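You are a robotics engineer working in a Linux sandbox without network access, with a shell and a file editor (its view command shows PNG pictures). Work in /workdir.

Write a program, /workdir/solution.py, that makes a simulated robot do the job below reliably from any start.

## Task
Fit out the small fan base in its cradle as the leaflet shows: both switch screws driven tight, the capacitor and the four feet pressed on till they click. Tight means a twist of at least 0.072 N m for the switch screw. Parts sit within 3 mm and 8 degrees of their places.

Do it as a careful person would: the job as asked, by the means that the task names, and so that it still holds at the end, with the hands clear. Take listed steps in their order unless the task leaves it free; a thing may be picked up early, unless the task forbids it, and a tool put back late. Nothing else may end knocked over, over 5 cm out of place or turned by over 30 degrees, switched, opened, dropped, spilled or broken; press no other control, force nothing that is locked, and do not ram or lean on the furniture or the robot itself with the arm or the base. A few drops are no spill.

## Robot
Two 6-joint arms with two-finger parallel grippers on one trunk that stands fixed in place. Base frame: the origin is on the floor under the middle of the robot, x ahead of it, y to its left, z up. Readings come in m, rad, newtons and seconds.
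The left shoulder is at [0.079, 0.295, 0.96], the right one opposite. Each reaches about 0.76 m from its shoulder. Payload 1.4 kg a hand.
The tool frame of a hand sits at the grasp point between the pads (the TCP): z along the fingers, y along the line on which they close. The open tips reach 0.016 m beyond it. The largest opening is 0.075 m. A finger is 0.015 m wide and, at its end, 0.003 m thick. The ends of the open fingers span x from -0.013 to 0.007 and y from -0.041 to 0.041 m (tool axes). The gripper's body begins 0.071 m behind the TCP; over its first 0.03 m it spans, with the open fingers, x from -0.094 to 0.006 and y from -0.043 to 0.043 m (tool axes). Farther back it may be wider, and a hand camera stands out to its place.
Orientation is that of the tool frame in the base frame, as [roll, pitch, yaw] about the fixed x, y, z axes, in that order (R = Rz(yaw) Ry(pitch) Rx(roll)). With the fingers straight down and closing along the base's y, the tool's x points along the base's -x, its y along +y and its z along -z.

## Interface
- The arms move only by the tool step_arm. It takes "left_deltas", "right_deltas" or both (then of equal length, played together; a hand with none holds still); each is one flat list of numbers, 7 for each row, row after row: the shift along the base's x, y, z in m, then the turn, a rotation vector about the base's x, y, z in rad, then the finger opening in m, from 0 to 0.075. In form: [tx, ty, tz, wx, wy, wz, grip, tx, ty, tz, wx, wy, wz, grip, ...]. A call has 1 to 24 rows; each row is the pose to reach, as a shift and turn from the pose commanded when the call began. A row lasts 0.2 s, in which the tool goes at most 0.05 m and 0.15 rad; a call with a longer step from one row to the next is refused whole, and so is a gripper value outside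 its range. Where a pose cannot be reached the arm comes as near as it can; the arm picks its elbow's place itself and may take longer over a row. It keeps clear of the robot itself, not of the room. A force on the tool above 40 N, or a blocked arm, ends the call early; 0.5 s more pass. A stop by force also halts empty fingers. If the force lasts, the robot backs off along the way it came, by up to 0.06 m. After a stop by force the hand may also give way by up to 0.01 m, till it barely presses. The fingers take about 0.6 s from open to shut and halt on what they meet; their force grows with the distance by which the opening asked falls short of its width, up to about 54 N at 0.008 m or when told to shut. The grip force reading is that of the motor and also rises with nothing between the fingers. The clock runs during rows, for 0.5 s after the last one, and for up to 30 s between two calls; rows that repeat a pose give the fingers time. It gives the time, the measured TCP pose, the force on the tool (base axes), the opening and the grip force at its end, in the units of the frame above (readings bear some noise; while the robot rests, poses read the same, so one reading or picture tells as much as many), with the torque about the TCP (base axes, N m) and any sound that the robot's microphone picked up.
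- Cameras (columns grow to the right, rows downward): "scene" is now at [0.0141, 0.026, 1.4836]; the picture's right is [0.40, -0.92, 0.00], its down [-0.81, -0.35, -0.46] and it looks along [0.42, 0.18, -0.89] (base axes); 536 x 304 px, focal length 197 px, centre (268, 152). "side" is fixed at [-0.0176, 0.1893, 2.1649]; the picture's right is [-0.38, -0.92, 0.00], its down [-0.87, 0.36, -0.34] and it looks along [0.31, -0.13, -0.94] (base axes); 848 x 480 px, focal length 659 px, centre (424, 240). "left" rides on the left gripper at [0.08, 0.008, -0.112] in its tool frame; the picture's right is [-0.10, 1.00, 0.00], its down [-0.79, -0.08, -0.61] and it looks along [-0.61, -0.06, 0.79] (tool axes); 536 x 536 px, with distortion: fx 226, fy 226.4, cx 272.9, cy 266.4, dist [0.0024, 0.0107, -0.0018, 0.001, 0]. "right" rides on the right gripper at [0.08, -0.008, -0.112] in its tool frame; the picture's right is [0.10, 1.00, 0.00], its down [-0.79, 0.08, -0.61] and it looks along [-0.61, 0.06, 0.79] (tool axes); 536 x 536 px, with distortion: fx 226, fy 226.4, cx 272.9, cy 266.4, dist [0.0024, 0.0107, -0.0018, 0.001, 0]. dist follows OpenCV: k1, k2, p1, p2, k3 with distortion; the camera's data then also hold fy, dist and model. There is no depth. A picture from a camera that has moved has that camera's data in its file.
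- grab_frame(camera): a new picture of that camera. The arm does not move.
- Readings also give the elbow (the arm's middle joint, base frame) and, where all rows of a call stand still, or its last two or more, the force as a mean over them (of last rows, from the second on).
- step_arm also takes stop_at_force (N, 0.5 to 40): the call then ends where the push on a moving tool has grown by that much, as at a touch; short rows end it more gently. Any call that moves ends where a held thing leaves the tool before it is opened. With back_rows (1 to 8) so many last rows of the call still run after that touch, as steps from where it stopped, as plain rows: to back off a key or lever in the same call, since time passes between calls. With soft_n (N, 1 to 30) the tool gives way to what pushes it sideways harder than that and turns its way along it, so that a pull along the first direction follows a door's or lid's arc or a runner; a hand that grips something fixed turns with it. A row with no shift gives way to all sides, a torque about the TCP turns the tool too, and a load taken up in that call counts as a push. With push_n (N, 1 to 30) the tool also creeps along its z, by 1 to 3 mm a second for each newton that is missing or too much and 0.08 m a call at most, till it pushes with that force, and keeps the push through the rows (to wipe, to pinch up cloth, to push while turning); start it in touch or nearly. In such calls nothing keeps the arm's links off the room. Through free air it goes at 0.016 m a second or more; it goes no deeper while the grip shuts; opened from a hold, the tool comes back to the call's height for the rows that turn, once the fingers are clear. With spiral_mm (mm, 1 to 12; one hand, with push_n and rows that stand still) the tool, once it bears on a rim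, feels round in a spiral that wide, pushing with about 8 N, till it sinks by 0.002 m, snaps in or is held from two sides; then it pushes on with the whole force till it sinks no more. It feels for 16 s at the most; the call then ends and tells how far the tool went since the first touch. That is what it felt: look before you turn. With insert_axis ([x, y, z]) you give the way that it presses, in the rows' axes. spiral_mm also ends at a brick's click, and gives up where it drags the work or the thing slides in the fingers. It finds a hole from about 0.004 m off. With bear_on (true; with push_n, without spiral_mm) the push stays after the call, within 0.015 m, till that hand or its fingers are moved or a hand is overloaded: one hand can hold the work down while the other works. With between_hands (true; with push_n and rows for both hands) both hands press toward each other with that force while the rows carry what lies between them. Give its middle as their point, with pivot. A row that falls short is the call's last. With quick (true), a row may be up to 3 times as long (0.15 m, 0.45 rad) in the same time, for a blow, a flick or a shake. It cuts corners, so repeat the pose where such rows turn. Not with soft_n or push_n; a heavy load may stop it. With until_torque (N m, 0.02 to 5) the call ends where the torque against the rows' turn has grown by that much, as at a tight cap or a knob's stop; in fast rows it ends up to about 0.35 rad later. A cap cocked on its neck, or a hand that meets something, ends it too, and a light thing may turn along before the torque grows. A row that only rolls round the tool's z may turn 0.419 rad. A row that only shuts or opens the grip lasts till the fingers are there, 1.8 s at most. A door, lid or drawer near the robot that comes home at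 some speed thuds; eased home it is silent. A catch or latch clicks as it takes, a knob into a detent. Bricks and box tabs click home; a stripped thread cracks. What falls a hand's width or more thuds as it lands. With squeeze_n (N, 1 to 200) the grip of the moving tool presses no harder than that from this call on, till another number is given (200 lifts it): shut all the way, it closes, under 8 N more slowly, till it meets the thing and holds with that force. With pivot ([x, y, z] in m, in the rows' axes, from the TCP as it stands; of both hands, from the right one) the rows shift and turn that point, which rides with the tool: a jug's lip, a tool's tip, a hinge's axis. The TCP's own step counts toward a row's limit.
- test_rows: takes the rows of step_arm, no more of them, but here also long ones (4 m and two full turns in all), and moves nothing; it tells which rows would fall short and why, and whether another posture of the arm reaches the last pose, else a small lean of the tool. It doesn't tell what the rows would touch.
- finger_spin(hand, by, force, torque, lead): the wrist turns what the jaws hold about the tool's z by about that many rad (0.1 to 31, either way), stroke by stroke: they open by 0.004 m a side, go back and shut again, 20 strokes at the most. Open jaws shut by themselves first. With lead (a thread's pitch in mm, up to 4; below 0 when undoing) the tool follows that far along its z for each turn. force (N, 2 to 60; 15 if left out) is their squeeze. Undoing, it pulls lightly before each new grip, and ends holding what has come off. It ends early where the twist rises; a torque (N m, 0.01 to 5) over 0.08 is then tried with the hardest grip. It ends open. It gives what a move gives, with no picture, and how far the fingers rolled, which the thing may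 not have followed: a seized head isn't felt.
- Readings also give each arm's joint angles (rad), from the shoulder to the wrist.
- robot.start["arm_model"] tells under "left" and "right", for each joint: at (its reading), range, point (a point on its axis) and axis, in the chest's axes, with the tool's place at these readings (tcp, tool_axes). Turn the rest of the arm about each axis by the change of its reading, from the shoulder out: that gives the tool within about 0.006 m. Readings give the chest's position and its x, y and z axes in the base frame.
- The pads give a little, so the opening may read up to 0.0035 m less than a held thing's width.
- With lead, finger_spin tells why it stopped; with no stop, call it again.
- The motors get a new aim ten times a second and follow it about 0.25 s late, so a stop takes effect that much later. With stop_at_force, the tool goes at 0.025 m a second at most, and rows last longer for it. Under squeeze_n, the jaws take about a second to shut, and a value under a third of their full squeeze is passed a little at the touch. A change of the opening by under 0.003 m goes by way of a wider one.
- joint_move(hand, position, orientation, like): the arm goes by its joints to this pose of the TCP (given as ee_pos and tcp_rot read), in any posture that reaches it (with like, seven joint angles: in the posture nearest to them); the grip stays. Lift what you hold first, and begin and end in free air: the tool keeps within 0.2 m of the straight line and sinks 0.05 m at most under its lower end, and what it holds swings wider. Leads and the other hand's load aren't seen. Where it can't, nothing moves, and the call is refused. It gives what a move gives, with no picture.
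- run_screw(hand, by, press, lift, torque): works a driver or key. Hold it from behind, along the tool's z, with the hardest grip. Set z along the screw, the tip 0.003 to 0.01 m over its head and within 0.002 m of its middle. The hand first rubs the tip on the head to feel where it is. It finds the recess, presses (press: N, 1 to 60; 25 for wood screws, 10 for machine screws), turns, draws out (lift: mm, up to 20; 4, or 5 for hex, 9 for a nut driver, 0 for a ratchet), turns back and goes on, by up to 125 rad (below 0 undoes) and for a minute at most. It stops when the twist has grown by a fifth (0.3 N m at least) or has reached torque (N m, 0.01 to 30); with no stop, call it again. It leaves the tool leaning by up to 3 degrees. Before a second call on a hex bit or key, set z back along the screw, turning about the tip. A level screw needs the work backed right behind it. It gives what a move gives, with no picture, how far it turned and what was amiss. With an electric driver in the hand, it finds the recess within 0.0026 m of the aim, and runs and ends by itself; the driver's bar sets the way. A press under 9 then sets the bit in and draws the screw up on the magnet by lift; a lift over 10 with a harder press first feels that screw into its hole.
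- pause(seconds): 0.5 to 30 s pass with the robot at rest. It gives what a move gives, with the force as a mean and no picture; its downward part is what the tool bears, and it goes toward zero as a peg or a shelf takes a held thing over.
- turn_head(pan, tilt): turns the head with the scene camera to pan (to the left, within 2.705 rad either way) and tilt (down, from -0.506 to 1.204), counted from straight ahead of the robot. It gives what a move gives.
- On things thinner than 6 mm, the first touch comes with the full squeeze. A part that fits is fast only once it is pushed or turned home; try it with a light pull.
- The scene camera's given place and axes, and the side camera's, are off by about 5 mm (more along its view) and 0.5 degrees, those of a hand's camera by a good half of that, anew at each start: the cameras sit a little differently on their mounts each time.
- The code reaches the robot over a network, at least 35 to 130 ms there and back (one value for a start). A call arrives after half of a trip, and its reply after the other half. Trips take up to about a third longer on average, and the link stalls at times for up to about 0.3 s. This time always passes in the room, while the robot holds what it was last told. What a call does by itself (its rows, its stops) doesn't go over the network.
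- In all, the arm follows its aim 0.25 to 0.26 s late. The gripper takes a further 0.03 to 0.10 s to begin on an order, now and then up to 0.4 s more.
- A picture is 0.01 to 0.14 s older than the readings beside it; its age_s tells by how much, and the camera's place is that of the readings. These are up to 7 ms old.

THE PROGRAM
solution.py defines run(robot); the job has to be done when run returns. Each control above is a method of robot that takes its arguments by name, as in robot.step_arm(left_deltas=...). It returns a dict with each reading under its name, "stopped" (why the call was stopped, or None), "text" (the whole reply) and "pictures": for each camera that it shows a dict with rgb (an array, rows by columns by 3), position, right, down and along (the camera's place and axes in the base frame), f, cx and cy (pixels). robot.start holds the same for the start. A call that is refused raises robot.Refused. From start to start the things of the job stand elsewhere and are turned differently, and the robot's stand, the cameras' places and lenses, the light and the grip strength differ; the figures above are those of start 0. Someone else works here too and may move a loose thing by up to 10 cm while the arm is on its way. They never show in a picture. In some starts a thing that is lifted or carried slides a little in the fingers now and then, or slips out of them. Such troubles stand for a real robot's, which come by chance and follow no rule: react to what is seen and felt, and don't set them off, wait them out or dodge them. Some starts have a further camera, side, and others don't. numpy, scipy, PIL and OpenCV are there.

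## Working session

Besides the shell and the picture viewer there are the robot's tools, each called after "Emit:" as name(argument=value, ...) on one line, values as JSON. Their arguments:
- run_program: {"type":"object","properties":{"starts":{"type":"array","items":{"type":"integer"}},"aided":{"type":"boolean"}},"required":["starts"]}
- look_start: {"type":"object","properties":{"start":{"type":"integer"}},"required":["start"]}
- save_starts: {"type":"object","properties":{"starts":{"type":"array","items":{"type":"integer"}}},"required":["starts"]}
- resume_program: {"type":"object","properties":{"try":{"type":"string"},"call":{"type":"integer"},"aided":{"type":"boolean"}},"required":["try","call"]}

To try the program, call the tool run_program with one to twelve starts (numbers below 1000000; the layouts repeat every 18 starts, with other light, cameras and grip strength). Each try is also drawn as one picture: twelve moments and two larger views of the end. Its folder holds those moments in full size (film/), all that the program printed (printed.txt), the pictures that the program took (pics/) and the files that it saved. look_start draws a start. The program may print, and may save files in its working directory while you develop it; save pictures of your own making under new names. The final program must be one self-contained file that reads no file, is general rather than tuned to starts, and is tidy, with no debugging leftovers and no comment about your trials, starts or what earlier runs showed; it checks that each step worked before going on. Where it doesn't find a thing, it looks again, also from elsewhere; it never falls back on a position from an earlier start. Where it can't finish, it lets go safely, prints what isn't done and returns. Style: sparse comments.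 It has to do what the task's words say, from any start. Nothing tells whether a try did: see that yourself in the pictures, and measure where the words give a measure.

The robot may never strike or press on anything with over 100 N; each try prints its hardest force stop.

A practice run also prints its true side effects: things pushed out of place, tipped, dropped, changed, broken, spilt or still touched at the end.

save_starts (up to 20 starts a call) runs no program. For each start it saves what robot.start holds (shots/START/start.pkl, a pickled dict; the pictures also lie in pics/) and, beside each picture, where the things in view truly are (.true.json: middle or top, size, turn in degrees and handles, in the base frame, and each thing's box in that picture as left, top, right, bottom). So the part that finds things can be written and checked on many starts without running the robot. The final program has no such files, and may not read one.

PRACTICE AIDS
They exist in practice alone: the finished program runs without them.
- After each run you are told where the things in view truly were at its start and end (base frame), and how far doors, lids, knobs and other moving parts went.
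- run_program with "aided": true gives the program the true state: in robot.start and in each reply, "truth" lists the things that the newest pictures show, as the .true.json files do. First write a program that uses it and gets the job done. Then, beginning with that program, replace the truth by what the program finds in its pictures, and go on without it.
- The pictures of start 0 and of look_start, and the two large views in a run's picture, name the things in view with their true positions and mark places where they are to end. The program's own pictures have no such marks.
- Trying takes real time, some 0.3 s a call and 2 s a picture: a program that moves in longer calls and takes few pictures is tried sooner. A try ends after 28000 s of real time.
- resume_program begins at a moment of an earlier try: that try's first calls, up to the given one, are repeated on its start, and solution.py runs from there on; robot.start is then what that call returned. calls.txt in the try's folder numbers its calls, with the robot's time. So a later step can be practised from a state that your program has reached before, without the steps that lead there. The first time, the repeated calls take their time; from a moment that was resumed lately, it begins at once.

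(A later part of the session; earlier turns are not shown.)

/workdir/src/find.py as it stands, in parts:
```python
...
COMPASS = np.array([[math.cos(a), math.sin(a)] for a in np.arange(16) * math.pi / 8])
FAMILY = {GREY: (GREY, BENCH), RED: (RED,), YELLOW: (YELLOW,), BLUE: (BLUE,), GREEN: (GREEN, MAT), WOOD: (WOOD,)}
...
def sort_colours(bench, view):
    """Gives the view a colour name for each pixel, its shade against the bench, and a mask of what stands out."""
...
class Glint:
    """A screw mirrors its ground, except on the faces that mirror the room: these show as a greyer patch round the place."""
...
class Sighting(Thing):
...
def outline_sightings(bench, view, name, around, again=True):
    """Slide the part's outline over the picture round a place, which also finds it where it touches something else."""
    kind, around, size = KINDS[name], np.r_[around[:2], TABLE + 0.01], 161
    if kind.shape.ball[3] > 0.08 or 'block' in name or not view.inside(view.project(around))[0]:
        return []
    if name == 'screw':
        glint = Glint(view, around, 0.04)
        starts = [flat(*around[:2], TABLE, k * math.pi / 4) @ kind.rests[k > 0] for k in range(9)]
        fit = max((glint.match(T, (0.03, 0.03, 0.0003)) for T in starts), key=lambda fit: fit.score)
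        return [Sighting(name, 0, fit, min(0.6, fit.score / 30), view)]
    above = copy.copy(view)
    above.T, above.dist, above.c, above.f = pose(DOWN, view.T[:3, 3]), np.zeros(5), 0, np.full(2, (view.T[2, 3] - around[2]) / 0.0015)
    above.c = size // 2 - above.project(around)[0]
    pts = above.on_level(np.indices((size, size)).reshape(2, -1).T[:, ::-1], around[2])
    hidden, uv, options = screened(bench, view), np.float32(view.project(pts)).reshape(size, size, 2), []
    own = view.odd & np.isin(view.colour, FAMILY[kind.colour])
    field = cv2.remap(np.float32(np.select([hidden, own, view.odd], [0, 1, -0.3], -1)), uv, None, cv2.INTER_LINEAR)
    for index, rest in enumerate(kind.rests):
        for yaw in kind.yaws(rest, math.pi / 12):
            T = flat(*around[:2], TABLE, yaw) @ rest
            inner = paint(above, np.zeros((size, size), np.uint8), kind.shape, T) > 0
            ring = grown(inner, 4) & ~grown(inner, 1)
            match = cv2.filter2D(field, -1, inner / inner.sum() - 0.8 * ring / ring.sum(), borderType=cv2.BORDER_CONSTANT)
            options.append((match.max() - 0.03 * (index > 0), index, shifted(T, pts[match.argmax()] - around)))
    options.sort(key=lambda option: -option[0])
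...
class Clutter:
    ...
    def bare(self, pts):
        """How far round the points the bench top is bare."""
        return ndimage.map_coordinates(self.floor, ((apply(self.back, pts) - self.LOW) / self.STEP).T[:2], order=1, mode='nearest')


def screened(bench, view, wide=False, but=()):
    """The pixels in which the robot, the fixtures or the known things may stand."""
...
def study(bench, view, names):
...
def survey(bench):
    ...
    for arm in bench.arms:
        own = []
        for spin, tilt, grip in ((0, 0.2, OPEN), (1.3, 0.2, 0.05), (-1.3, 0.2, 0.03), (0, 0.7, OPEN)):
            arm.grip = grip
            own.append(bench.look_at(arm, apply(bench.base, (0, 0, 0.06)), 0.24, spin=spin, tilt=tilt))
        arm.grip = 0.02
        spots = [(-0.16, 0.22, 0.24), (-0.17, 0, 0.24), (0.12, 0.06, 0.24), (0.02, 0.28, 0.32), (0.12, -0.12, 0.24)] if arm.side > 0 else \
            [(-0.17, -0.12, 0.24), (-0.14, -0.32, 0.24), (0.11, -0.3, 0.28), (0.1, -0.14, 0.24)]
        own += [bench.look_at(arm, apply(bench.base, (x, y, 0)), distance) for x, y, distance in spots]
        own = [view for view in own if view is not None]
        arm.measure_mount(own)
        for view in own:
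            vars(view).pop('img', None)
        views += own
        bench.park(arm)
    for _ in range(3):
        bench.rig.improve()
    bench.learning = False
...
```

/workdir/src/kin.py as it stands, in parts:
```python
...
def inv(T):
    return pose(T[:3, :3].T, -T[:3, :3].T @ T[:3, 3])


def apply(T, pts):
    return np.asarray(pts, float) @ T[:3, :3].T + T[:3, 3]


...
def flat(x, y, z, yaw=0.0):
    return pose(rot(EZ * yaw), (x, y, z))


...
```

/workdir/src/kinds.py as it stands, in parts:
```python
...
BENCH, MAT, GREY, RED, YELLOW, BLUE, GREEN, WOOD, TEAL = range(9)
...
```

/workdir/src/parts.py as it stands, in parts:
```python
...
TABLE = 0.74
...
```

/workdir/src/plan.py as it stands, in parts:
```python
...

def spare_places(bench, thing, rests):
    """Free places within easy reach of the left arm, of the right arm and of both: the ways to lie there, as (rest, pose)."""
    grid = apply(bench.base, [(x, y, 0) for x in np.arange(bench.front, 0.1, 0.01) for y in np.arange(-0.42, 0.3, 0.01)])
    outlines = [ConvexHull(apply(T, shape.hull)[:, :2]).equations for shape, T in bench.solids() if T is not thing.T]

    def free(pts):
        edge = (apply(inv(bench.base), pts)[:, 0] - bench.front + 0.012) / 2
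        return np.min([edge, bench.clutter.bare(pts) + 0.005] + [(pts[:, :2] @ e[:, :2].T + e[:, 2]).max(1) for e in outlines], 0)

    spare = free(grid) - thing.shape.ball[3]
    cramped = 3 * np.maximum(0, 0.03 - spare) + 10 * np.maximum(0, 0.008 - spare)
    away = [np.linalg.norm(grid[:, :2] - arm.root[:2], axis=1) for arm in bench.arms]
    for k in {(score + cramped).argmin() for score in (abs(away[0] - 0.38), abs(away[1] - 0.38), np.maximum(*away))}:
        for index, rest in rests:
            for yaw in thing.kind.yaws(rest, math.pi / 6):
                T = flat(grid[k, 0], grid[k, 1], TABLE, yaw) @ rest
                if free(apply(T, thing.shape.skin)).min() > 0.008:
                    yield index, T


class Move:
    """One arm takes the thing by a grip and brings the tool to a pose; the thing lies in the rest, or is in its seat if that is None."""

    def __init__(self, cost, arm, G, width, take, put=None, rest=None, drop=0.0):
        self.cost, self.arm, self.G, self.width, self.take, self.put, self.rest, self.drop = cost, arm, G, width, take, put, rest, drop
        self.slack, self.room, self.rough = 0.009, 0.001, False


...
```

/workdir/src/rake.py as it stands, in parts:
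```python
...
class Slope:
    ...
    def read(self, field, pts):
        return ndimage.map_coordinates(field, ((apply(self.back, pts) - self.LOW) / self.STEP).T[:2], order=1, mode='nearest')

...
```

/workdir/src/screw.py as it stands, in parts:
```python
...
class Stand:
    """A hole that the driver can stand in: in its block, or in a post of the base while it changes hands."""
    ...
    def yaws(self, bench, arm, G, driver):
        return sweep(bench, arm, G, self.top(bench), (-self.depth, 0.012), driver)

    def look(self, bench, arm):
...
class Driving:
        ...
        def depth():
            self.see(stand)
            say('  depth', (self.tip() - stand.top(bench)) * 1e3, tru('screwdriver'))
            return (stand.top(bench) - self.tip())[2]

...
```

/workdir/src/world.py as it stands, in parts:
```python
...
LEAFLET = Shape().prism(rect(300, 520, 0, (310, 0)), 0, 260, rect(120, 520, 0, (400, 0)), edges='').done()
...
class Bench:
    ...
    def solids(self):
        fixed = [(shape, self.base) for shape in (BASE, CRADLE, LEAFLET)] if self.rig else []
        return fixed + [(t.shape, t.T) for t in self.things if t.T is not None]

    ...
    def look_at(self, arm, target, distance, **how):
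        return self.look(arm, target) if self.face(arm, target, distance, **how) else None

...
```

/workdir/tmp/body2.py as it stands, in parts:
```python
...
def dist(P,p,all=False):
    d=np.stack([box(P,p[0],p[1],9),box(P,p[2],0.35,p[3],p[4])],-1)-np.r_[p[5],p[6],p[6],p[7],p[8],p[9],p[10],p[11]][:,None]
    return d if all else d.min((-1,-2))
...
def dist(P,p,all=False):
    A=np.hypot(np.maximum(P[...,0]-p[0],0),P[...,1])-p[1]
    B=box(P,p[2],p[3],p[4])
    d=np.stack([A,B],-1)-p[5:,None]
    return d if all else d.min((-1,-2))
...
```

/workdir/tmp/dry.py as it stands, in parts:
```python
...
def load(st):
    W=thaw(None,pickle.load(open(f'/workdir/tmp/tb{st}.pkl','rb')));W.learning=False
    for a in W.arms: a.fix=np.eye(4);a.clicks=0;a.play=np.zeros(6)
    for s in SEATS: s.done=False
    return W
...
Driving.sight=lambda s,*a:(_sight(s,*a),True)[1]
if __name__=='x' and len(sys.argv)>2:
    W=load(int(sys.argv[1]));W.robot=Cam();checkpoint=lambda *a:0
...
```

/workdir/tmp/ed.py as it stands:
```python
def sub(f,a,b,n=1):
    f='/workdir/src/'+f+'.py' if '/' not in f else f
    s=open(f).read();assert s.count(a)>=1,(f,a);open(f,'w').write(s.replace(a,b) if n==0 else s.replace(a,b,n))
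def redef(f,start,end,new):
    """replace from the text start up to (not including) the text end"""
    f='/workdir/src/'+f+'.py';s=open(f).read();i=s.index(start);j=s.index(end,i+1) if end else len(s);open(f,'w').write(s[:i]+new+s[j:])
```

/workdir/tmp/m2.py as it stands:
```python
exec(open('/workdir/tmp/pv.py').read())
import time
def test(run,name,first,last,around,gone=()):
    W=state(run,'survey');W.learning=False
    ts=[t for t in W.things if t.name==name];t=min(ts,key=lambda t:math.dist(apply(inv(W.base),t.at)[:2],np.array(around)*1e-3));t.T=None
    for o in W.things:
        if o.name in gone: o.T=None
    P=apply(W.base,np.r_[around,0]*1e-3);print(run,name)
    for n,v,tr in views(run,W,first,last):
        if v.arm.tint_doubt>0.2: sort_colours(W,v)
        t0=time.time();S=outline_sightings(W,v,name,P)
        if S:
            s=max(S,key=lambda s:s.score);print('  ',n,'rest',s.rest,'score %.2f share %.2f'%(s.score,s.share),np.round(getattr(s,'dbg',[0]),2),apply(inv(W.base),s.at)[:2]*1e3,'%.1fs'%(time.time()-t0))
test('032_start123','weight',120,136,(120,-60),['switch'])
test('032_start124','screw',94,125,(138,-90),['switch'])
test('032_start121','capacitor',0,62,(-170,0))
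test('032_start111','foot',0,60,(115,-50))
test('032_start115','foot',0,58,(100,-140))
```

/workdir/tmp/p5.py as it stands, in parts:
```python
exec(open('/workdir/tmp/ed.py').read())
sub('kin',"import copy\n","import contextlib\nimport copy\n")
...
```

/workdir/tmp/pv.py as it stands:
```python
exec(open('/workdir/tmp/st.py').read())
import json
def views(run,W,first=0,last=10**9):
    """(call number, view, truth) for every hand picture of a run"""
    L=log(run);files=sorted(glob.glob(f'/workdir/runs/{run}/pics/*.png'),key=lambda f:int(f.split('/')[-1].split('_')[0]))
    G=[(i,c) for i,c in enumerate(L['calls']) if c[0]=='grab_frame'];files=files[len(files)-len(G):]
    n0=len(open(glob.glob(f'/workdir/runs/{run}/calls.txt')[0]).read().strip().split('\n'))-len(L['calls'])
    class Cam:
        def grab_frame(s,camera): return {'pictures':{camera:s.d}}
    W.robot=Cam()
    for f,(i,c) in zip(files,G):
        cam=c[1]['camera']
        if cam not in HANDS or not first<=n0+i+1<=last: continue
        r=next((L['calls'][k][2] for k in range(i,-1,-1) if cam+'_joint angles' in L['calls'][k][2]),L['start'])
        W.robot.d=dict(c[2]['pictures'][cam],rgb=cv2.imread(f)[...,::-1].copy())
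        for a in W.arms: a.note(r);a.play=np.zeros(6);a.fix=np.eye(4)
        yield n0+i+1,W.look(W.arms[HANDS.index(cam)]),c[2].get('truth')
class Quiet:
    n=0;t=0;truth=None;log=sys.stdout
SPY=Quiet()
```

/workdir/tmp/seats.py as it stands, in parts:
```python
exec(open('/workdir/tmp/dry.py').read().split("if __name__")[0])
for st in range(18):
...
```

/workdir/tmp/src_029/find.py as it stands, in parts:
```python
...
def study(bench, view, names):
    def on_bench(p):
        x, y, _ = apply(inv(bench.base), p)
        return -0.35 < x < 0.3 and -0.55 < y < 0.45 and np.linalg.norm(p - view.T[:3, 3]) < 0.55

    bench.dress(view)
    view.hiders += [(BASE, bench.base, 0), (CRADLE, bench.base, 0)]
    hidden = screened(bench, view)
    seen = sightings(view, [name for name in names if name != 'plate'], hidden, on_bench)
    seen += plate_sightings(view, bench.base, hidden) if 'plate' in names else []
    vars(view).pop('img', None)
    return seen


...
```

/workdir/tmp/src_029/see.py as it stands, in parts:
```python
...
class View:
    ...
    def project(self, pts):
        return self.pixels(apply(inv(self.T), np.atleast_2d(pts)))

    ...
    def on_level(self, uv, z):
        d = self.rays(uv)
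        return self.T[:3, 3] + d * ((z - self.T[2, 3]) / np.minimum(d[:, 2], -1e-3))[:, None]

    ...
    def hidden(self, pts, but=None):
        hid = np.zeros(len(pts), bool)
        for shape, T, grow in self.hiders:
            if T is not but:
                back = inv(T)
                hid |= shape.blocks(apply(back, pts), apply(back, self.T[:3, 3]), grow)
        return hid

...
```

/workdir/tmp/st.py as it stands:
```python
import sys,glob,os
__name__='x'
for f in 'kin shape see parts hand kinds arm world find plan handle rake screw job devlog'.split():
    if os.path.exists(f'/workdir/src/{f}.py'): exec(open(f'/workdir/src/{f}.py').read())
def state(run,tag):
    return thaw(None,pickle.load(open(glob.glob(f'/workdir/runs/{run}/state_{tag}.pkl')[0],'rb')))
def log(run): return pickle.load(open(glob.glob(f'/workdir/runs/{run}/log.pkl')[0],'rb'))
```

View /workdir/tmp/v.png

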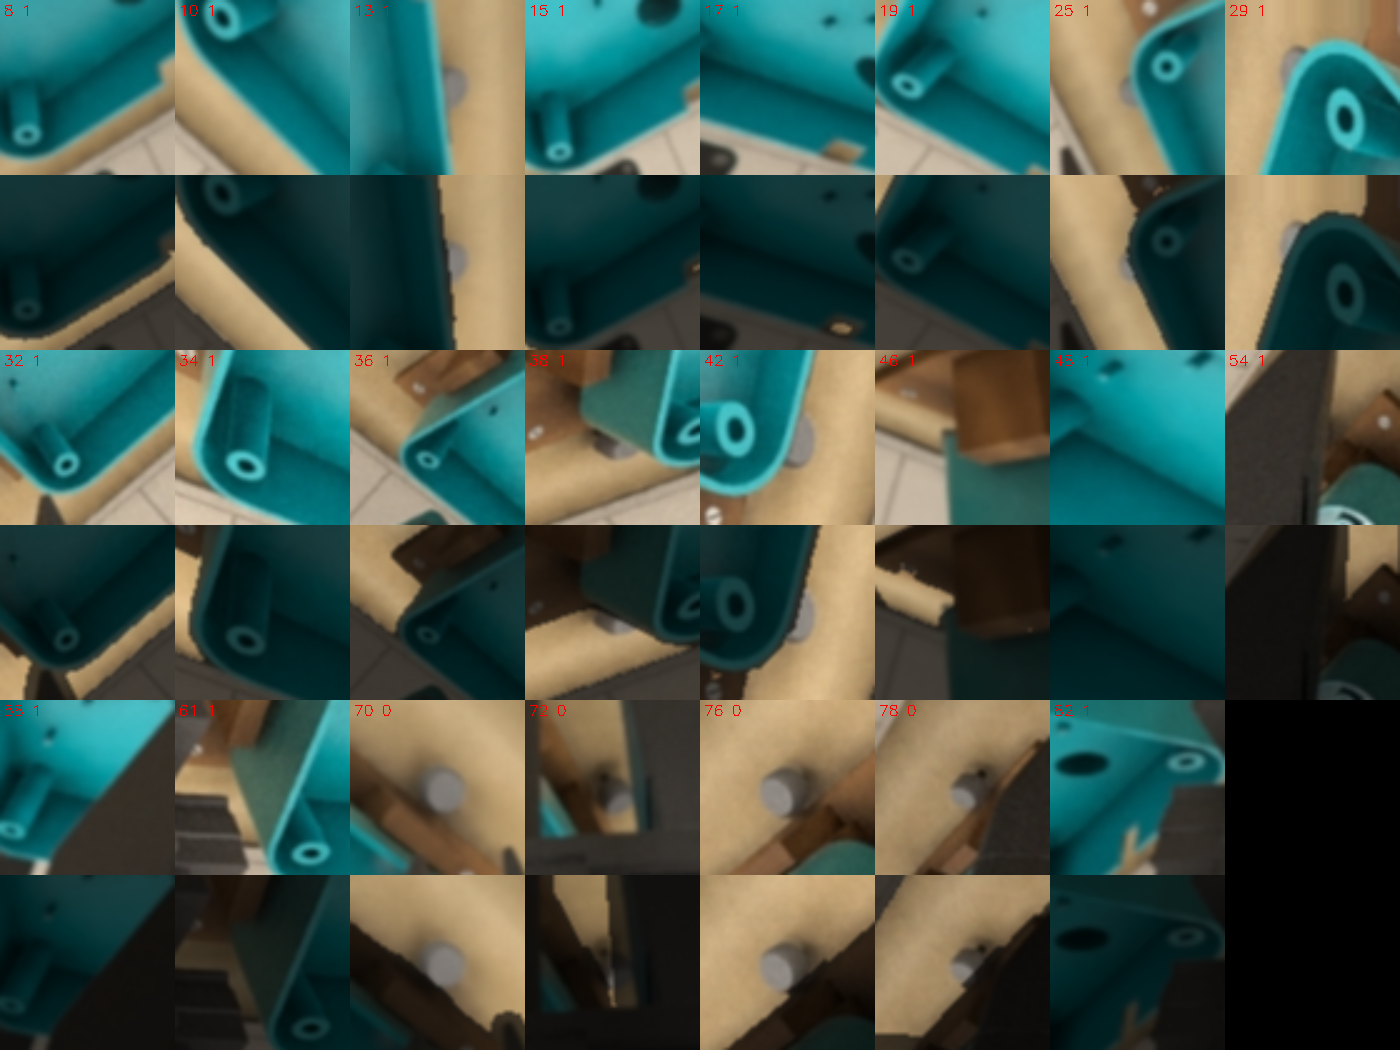

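```bash
cd /workdir && python - <<'E'
exec(open('/workdir/tmp/ed.py').read())
redef('find',"        return [Sighting(name, 0, fit, min(0.6","    above = copy.copy",'''        x, y = view.project(fit.T[:3, 3])[0].round().astype(int).clip(0, len(hidden) - 1)
        return [] if hidden[y, x] else [Sighting(name, 0, fit, min(0.6, fit.score / 30), view)]
''')
sub('find',"    if name == 'screw':\n        glint = Glint(view, around, 0.04)","    hidden = screened(bench, view)\n    if name == 'screw':\n        glint = Glint(view, around, 0.04)")
sub('find',"    hidden, uv, options = screened(bench, view), np.float32(view.project(pts)).reshape(size, size, 2), []","    uv, options = np.float32(view.project(pts)).reshape(size, size, 2), []")
sub('find',"x, y = view.project(fit.T[:3, 3])[0]","x, y = view.project(apply(fit.T, kind.middle))[0]")
sub('find',"        own += [bench.look_at(arm, apply(bench.base, (x, y, 0)), distance) for x, y, distance in spots]\n",
"""        for x, y, distance in spots:
            spot = apply(bench.base, (x, y, 0.005))
            own.append(bench.look_at(arm, spot, distance, show=spot + np.c_[COMPASS * 0.02, np.zeros(16)]))
""")
E
sed -i "s/^test(.*//" tmp/m2.py; cat >> tmp/m2.py <<'E'
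test('032_start124','screw',94,125,(138,-90),['switch'])
test('032_start111','foot',68,80,(115,-50))
W=state('032_start111','survey');W.learning=False;W.things=[]
for n,v,tr in views('032_start111',W,68,80): print(n,[(s.rest,round(s.score,2),np.round(s.dbg,2),apply(inv(W.base),s.at)[:2]*1e3) for s in study(W,v,['foot']) if math.dist(apply(inv(W.base),s.at)[:2],(0.103,-0.064))<0.02])
D=pickle.load(open('/workdir/tmp/truth18.pkl','rb'));B,tr=D[3];print([(t['name'],apply(inv(B),t['centre'])*1e3) for t in tr if 'screw' in t['name'] and 'centre' in t])
E
python tmp/m2.py
```

```text
032_start124 screw
   96 rest 0 score 0.45 share 0.66 [0] [127.8 -82.6] 0.2s
   101 rest 0 score 0.60 share 0.97 [0] [123.6 -78.5] 0.3s
   103 rest 0 score 0.60 share 0.85 [0] [124.2 -77.9] 0.2s
   107 rest 0 score 0.28 share 0.76 [0] [125.  -79.2] 0.2s
   109 rest 0 score 0.38 share 0.66 [0] [125.1 -80.1] 0.2s
   122 rest 0 score 0.60 share 1.03 [0] [ 153.9 -113.4] 0.1s
032_start111 foot
   70 rest 0 score 0.33 share 0.63 [0.6 1.3] [103.1 -63.9] 0.6s
   76 rest 1 score 0.31 share 0.63 [0.6 1.3] [104.4 -56.4] 0.6s
   78 rest 2 score 0.30 share 0.71 [0.7 1. ] [100.7 -60.8] 0.7s
70 []
72 []
76 [(1, np.float64(0.0), array([ 0.4,  0.1, -0.4, 11. ]), array([101.8, -63.2])), (2, np.float64(0.12), array([ 0.6,  0.1, -0.4, 11. ]), array([101.6, -63.5])), (2, np.float64(-0.13), array([ 0.4,  0.1, -0.4, 11. ]), array([104. , -61.2]))]
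78 [(1, np.float64(-0.07), array([ 0.6,  0. , -0.7,  9. ]), array([ 99.1, -69.4])), (0, np.float64(0.06), array([ 0.7,  0.1, -0.7,  9. ]), array([100.5, -71.5])), (3, np.float64(-0.4), array([ 0.4,  0.1, -0.7,  9. ]), array([100.3, -64.4]))]
[('switch screw', array([-191., -329.,    8.])), ('switch screw', array([  27., -181.,    8.])), ('yellow cross screwdriver', array([ 161., -279.,   71.]))]
```

```bash
cd /workdir && python - <<'E'
exec(open('/workdir/tmp/ed.py').read())
sub('find',"        return [] if hidden[y, x] else [","        return [] if hidden[y, x] or LEAFLET.depth(apply(inv(bench.base), [fit.T[:3, 3]]))[0] < 0.009 else [")
sub('find',"""    own = view.odd & np.isin(view.colour, FAMILY[kind.colour])
    field = cv2.remap(np.float32(np.select([hidden, own, view.odd], [0, 1, -0.3], -1))""","""    shadow = (view.colour == BENCH) & (view.shade < 0) & (kind.shade > -0.4)
    own = np.isin(view.colour, FAMILY[kind.colour])
    field = cv2.remap(np.float32(np.select([hidden, shadow | ~view.odd, own], [0, -1, 1], -0.3))""")
E
sed -i "s/^test(.*//;s/^W=state.*//;s/^for n,v.*//;s/^D=.*//" tmp/m2.py; cat >> tmp/m2.py <<'E'
test('032_start111','foot',68,80,(115,-50))
test('032_start115','foot',0,58,(40,-140))
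# false alarms: everything known is screened, so any sighting is false
worst={}
for run in ('032_start108','032_start113','032_start119'):
    W=state(run,'survey');W.learning=False
    for n,v,tr in views(run,W,0,45):
        if v.arm.tint_doubt>0.2: sort_colours(W,v)
        P=v.on_level(v.c+(0,-60),TABLE)[0]
        for name in ('foot','screw','grommet','weight','white key','terminal','capacitor'):
            for s in outline_sightings(W,v,name,P):
                p=apply(inv(W.base),s.at)[:2]*1e3
                if s.score>0.22 and -270<p[0]<190 and -420<p[1]<340 and not any(t.name==name and math.dist(t.at,s.at)<0.015 for t in W.things): print(run,n,name,s.rest,'%.2f'%s.score,p,'merit %.2f'%((s.score-0.2)**2*s.weight),flush=True)
E
timeout 550 python tmp/m2.py
```

```text
032_start111 foot
   70 rest 0 score 0.29 share 0.60 [0.6 1.3] [103.1 -63.9] 0.6s
   76 rest 2 score 0.36 share 0.67 [0.7 1.3] [ 98.9 -59.8] 0.7s
   78 rest 1 score 0.31 share 0.72 [0.7 1. ] [ 97.8 -61.7] 0.6s
032_start115 foot
   8 rest 1 score 0.29 share 0.69 [0.7 1. ] [  67.5 -158.4] 0.6s
   10 rest 1 score 0.57 share 0.84 [0.8 1.4] [  68.4 -154. ] 0.6s
   19 rest 1 score 0.53 share 0.81 [0.8 1.4] [  67.8 -154.1] 0.6s
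   25 rest 1 score 0.50 share 0.75 [0.8 1.6] [  68.3 -153.6] 0.6s
   32 rest 1 score 0.62 share 0.89 [0.9 1.4] [  65.3 -152.8] 0.6s
   34 rest 1 score 0.52 share 0.80 [0.8 1.4] [  68.2 -153.7] 0.6s
   36 rest 1 score 0.50 share 0.79 [0.8 1.4] [  63.1 -155.8] 0.6s
   38 rest 1 score 0.39 share 0.65 [0.7 1.4] [  63.3 -157.1] 0.6s
   42 rest 1 score 0.59 share 0.84 [0.8 1.6] [  68.1 -153.4] 0.6s
   48 rest 1 score 0.36 share 0.64 [0.6 1.4] [  59.5 -157.4] 0.6s
   58 rest 1 score 0.35 share 0.60 [0.6 1.5] [  68.4 -152. ] 0.7s
032_start108 37 screw 0 0.60 [ -18.5 -388.1] merit 1.10
032_start113 39 screw 0 0.48 [ -52.7 -397.3] merit 0.62
032_start113 41 weight 2 0.29 [  88.3 -413.6] merit 0.06
032_start113 41 weight 2 0.25 [  88.6 -413.7] merit 0.02
032_start119 19 screw 0 0.36 [-250.6  -88.3] merit 0.21
032_start119 39 screw 0 0.33 [ -46.3 -396.8] merit 0.13
```

```bash
cd /workdir && python - <<'E'
exec(open('/workdir/tmp/ed.py').read())
redef('find',"        x, y = view.project(apply(fit.T","    above = copy.copy",'''        at = apply(fit.T, kind.middle)
        (u, v), (x, y, _) = view.project(at)[0].round().astype(int).clip(0, len(hidden) - 1), apply(inv(bench.base), at)
        return [Sighting(name, 0, fit, min(0.6, fit.score / 30), view)] if -0.243 < x < 0.151 and y > -0.375 and not hidden[v, u] else []
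''')
E
sed -i 's/^def recover(b,t,n,v=()): .*/def recover(b,t,n,v=()): t.T=shifted(t.T,(n-t.at)*(1,1,0))/' tmp/dry.py
ALL="['K',0,1,2,3,'L',4,5,6,'D',7,8,9,10,'B',11,12,13,14,15]"
mkdir -p tmp/dry; (for L in 0 2 4 6 8 10 12 14 16; do python tmp/dry.py $L "$ALL" > tmp/dry/$L.txt 2>&1; done) & (for L in 1 3 5 7 9 11 13 15 17; do python tmp/dry.py $L "$ALL" > tmp/dry/$L.txt 2>&1; done) & sleep 420; ls -la tmp/dry; grep -c STEP tmp/dry/*; grep -h "EXC\|blocked\|Error" tmp/dry/*.txt | head
```

```text
total 108
drwxr-xr-x 2 agent agent  4096 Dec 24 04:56 .
drwxr-xr-x 4 agent agent 12288 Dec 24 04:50 ..
-rw-r--r-- 1 agent agent 20178 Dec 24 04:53 0.txt
-rw-r--r-- 1 agent agent 20048 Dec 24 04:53 1.txt
-rw-r--r-- 1 agent agent 12579 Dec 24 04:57 2.txt
-rw-r--r-- 1 agent agent 23449 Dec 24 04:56 3.txt
-rw-r--r-- 1 agent agent  2630 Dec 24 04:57 5.txt
tmp/dry/0.txt:20
tmp/dry/1.txt:20
tmp/dry/2.txt:19
tmp/dry/3.txt:20
tmp/dry/5.txt:4
288 0s EXC the driver does not go into its stand
28 0s EXC there is no place to lay down the switch
80 0s EXC Traceback (most recent call last):
ValueError: matmul: Input operand 0 does not have enough dimensions (has 0, gufunc core with signature (n?,k),(k,m?)->(n?,m?) requires 1)
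80 0s EXC Traceback (most recent call last):
IndexError: list index out of range
230 0s EXC the driver does not go into its stand
96 0s EXC Traceback (most recent call last):
RuntimeError: generator raised StopIteration
349 0s EXC the driver does not go into its stand
```

```bash
cd /workdir && grep -l "no place" tmp/dry/*; grep -B12 -A12 "no place" tmp/dry/1.txt | cut -c1-170 | head -40; grep -A10 "Traceback" tmp/dry/*.txt | cut -c1-190 | head -60
```

```text
tmp/dry/1.txt
14 0s  draw along 30 aside 0.0 z 0.0 base 0.00 [] []
15 0s  draw along 45 aside 0.0 z 0.0 base 0.00 [] []
16 0s  draw along 60 aside 0.0 z 0.0 base 0.00 [] []
17 0s raked yellow key 0 [-34.  131.6] [0.53 0.27 0.75] []
17 0s stroke yellow key left cost -2.5 [-179.5   40.   180.   -25.8    1.3    0.6  -43.6] ['yellow key', 'grommet']
22 0s  over along 0 aside 0.0 z 6.0 base 0.00 [] []
23 0s  down along 0 aside 0.0 z -1.0 base 0.00 [] []
24 0s  draw along 15 aside 0.0 z 0.0 base 0.00 [] []
25 0s  draw along 30 aside 0.0 z 0.0 base 0.00 [] []
26 0s  draw along 45 aside 0.0 z 0.0 base 0.00 [] []
27 0s  draw along 60 aside 0.0 z 0.0 base 0.00 [] []
28 0s raked yellow key 0 [-74.  131.3] [0.49 0.27 0.75] []
28 0s EXC there is no place to lay down the switch
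29 0s STEP K real 27 s
29 0s move red key left cost 0.3 tilt 6 None 0.0 
30 0s confirm red key share 0.00 presence 0.00 base 0.00 [0. 0. 0.]
33 0s take red key left q2 1.73 slack 24 room 12 off 0.0 n 0 [ 0.01  0.01 -0.   -0.02  0.04 -0.  ] gap 12.2 of 13.7 share 0.00 base 0.00
34 0s gauge share 0.00 n 77 base 0.00 [ 0. -0.  0.  0. -0. -0.]
34 0s  regauge share 0.00 n 53 [-18.3   0.    5.    0.  900.    0. ]
38 0s  aim 0.0 n 0 q2 1.16 [-0.  0. 16.] aside [0. 0.]
39 0s  dip [ 0.01 -0.14  0.  ] xyz [-0.   0.   6.5] base 0.00 
40 0s  shaken [ 0.01 -0.07  0.  ] xyz [-0.   0.   1.5] base 0.00 
40 0s IN red key attempt 0
42 0s check red key share 0.00 n 107 base 0.00 [0. 0. 0. 0. 0. 0.] 
42 0s STEP 0 real 5 s
tmp/dry/1.txt:80 0s EXC Traceback (most recent call last):
tmp/dry/1.txt-  File "<string>", line 120, in steps
tmp/dry/1.txt-  File "<string>", line 182, in gather
tmp/dry/1.txt-  File "<string>", line 142, in fetch_rake
tmp/dry/1.txt-  File "<string>", line 75, in next_move
tmp/dry/1.txt-  File "<string>", line 8, in grip_costs
tmp/dry/1.txt-ValueError: matmul: Input operand 0 does not have enough dimensions (has 0, gufunc core with signature (n?,k),(k,m?)->(n?,m?) requires 1)
tmp/dry/1.txt-
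tmp/dry/1.txt-80 0s STEP L real 7 s
tmp/dry/1.txt:80 0s EXC Traceback (most recent call last):
tmp/dry/1.txt-  File "<string>", line 124, in steps
tmp/dry/1.txt-  File "<string>", line 578, in fit_part
tmp/dry/1.txt-  File "<string>", line 188, in choose
tmp/dry/1.txt-IndexError: list index out of range
tmp/dry/1.txt-
tmp/dry/1.txt-80 0s STEP 4 real 0 s
tmp/dry/1.txt-80 0s move screw left cost 0.6 tilt 6 None 0.0 
tmp/dry/1.txt-81 0s confirm screw share -0.65 lead 1.2 base 0.00 [ 0. -0.  0.]
tmp/dry/1.txt-84 0s take screw left q2 0.99 slack 24 room 10 off 0.0 n 0 [-0.   -0.02  0.01  0.06 -0.02 -0.01] gap 7.5 of 9.0 share -0.08 base 0.00
tmp/dry/1.txt-85 0s gauge share 0.00 n 24 base 0.00 [ 0.  0. -0. -0. -0. -0.]
--
tmp/dry/2.txt:96 0s EXC Traceback (most recent call last):
tmp/dry/2.txt-  File "<string>", line 74, in <genexpr>
tmp/dry/2.txt-StopIteration
tmp/dry/2.txt-
tmp/dry/2.txt-The above exception was the direct cause of the following exception:
tmp/dry/2.txt-
tmp/dry/2.txt:Traceback (most recent call last):
tmp/dry/2.txt-  File "<string>", line 114, in steps
tmp/dry/2.txt-  File "<string>", line 74, in __init__
tmp/dry/2.txt-RuntimeError: generator raised StopIteration
tmp/dry/2.txt-
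tmp/dry/2.txt-96 0s STEP D real 0 s
tmp/dry/2.txt-96 0s move capacitor left cost 0.3 tilt 6 None 0.0 
tmp/dry/2.txt-97 0s confirm capacitor share 0.00 presence 0.00 base 0.00 [0. 0. 0.]
tmp/dry/2.txt-100 0s take capacitor left q2 1.02 slack 24 room 10 off 0.0 n 0 [-0.01 -0.02 -0.01  0.09 -0.06  0.01] gap 22.5 of 24.0 share 0.00 base 0.00
tmp/dry/2.txt-101 0s gauge share 0.00 n 190 base 0.00 [ 0. -0. -0.  0. -0. -0.]
tmp/dry/2.txt-101 0s  regauge share 0.00 n 161 [   6.1   -0.     2.8   -0.  -600.    -0. ]
```

```bash
cd /workdir && pkill -f tmp/dry.py; sleep 1; pkill -f "for L in"; kill $(jobs -p) 2>/dev/null; python - <<'E'
exec(open('/workdir/tmp/ed.py').read())
redef('plan','def spare_places','class Move','''def spare_places(bench, thing, rests):
    """For each way to lie, free places within easy reach of the left arm, of the right arm and of both, as (rest, pose)."""
    step, size = 0.005, (70, 150)
    local = np.indices((*size, 1)).reshape(3, -1).T * step + (bench.front - 0.01, -0.43, 0)
    grid = apply(bench.base, local)
    outlines = [ConvexHull(apply(T, shape.hull)[:, :2]).equations for shape, T in bench.solids() if T is not thing.T]
    edge = (local[:, 0] - bench.front + 0.012) / 2
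    free = np.min([edge, bench.clutter.bare(grid) + 0.005] + [(grid[:, :2] @ e[:, :2].T + e[:, 2]).max(1) for e in outlines], 0)
    away = [np.linalg.norm(grid[:, :2] - arm.root[:2], axis=1) for arm in bench.arms]
    for index, rest in rests:
        for yaw in thing.kind.yaws(rest, math.pi / 6):
            cells = np.round(apply(flat(0, 0, 0, yaw) @ rest, thing.shape.skin)[:, :2] / step).astype(int)
            print_ = np.zeros(2 * abs(cells).max(0) + 1, bool)
            print_[tuple((cells + abs(cells).max(0)).T)] = True
            spare = ndimage.minimum_filter(free.reshape(size), footprint=print_, mode='constant').ravel()
            cramped = 5 * np.maximum(0, 0.035 - spare) + 10 * (spare < 0.008)
            for k in {(score + cramped).argmin() for score in (abs(away[0] - 0.38), abs(away[1] - 0.38), np.maximum(*away))}:
                if spare[k] > 0.008:
                    yield index, bench.base @ flat(*local[k], yaw) @ rest


'''.replace('print_','covered'))
E
ps aux | grep dry.py | head -3
cat > tmp/sp.py <<'E'
exec(open('/workdir/tmp/dry.py').read().split("if __name__")[0])
ims=[]
for L in range(18):
    W=load(L);im=np.full((230,400,3),255,np.uint8)
    f=lambda P:np.int32((apply(inv(W.base),P)[:,1::-1]*(-500,-500)+(175,90))).reshape(-1,1,2)
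    g=np.indices((230,400)).reshape(2,-1).T;P=apply(W.base,np.c_[(g-(90,175))/-500,np.zeros(len(g))]);im[(W.clutter.bare(P)<0.002).reshape(230,400)]=200
    for sh,T in W.solids(): cv2.polylines(im,[cv2.convexHull(f(apply(T,sh.hull)))],True,(0,0,0))
    t0=time.time()
    for name,c in (('switch',(0,0,255)),('foot',(255,0,0))):
        t=[t for t in W.things if t.name==name][0];n=0
        for i,T in spare_places(W,t,[(0,t.kind.rests[0])]): cv2.polylines(im,[cv2.convexHull(f(apply(T,t.shape.hull)))],True,c);n+=1
        cv2.putText(im,'L%d %d'%(L,n),(3,15+15*(name=='foot')),0,0.5,c)
    ims.append(im)
print(time.time()-t0)
cv2.imencode('.png',np.vstack([np.hstack((ims+ims[:2])[k:k+4]) for k in range(0,20,4)]))[1].tofile('tmp/v.png')
E
python tmp/sp.py
```

```text
agent    15324  0.0  0.0   4320  2608 ?        S    04:57   0:00 grep dry.py
0.10174131393432617
```

View /workdir/tmp/v.png

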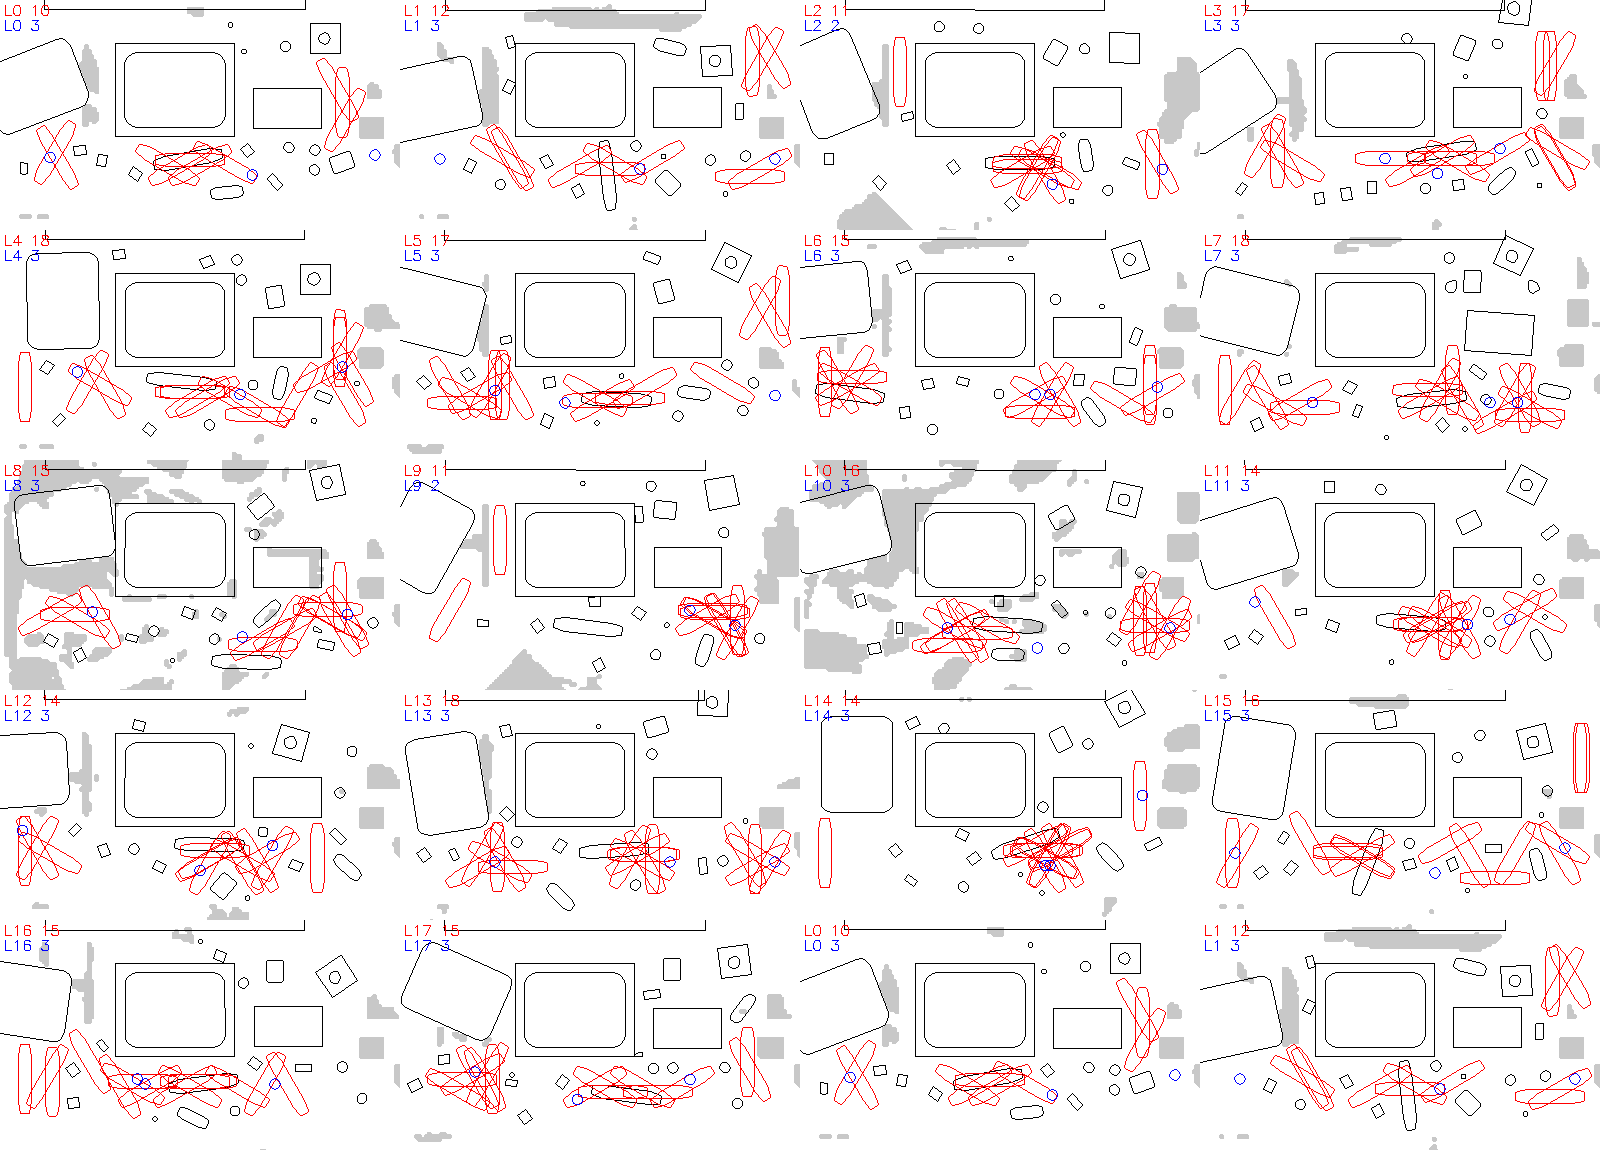

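```bash
cd /workdir && for i in 1 2 3 4 5 6 7 8 9; do pkill -f "dry.py"; sleep 0.5; done; ps aux | grep "dry.py" | grep -v grep | wc -l
```

```text
0
```

```bash
cd /workdir && python - <<'E'
exec(open('/workdir/tmp/ed.py').read())
sub('plan',"step, size = 0.005, (70, 150)","step, size = 0.005, (70, 142)")
sub('plan',"(bench.front - 0.01, -0.43, 0)","(bench.front - 0.01, -0.39, 0)")
sub('/workdir/tmp/dry.py',"if __name__=='x' and","_look=Stand.look\ndef look(s,*a): v=_look(s,*a);s.lost=False;return v\nStand.look=look\nif __name__=='x' and")
E
cat > tmp/dryall.sh <<'E'
#!/bin/bash
cd /workdir; echo $2 | tr ' ' '\n' | xargs -P2 -I{} sh -c "python tmp/dry.py {} \"$1\" > tmp/dry/{}.txt 2>&1"
E
chmod +x tmp/dryall.sh; rm tmp/dry/*; timeout 570 tmp/dryall.sh "['K',0,1,2,3,'L']" "1 13 4 9 12 5 7 16"; grep -c STEP tmp/dry/*; grep "EXC\|blocked\|Error" tmp/dry/*.txt | head
```

```text
tmp/dry/1.txt:6
tmp/dry/12.txt:6
tmp/dry/13.txt:6
tmp/dry/16.txt:6
tmp/dry/4.txt:6
tmp/dry/5.txt:6
tmp/dry/7.txt:6
tmp/dry/9.txt:6
```

```bash
cd /workdir && for L in 1 13 4 9 12 5 7 16; do echo "L$L: $(grep "stroke\|move\|STEP [KL]\|set down" tmp/dry/$L.txt | awk '/stroke/{printf "s:%s/%s ", $4,$5;next}/STEP/{printf "|%s| ",$4;next}/set down/{printf "SD ";next}{printf "m:%s,%s,%s,%s ", $4,$6,$7,$8}')"; done
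```

```text
L1: s:yellow/key m:switch,cost,3.3,tilt SD s:yellow/key SD |K| m:red,left,cost,0.3 m:white,left,cost,0.6 m:yellow,left,cost,2.3 m:blue,left,cost,0.3 s:grommet/left s:grommet/left s:grommet/left s:grommet/left SD |L| 
L13: s:yellow/key s:yellow/key s:yellow/key SD |K| m:red,left,cost,1.9 m:white,left,cost,1.3 m:yellow,left,cost,2.3 m:blue,left,cost,4.5 s:weight/right m:switch,cost,3.3,tilt SD s:weight/right SD |L| 
L4: s:red/key s:red/key s:yellow/key s:yellow/key s:yellow/key SD |K| m:red,left,cost,2.8 m:white,left,cost,0.3 m:yellow,right,cost,5.0 SD m:yellow,left,cost,3.0 m:blue,left,cost,0.3 |L| 
L9: s:yellow/key s:yellow/key SD |K| m:red,left,cost,0.3 m:white,left,cost,0.3 m:yellow,left,cost,2.4 m:blue,left,cost,2.2 |L| 
L12: s:blue/key s:blue/key SD |K| m:red,left,cost,0.5 m:white,left,cost,0.4 m:yellow,left,cost,1.6 m:blue,left,cost,1.9 |L| 
L5: |K| m:red,left,cost,6.5 m:white,left,cost,2.1 m:yellow,left,cost,2.3 m:blue,left,cost,7.5 s:terminal/right s:terminal/right s:terminal/right SD |L| 
L7: |K| m:red,left,cost,0.8 m:white,left,cost,1.0 m:yellow,left,cost,1.3 m:blue,left,cost,0.8 s:foot/left m:switch,cost,3.1,tilt SD s:foot/left s:foot/left s:foot/left s:foot/left s:foot/left SD |L| 
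L16: |K| m:red,right,cost,6.5 SD m:red,left,cost,0.8 m:white,left,cost,0.9 m:yellow,left,cost,1.5 m:blue,left,cost,1.3 s:screw/right s:screw/right SD |L| 
```

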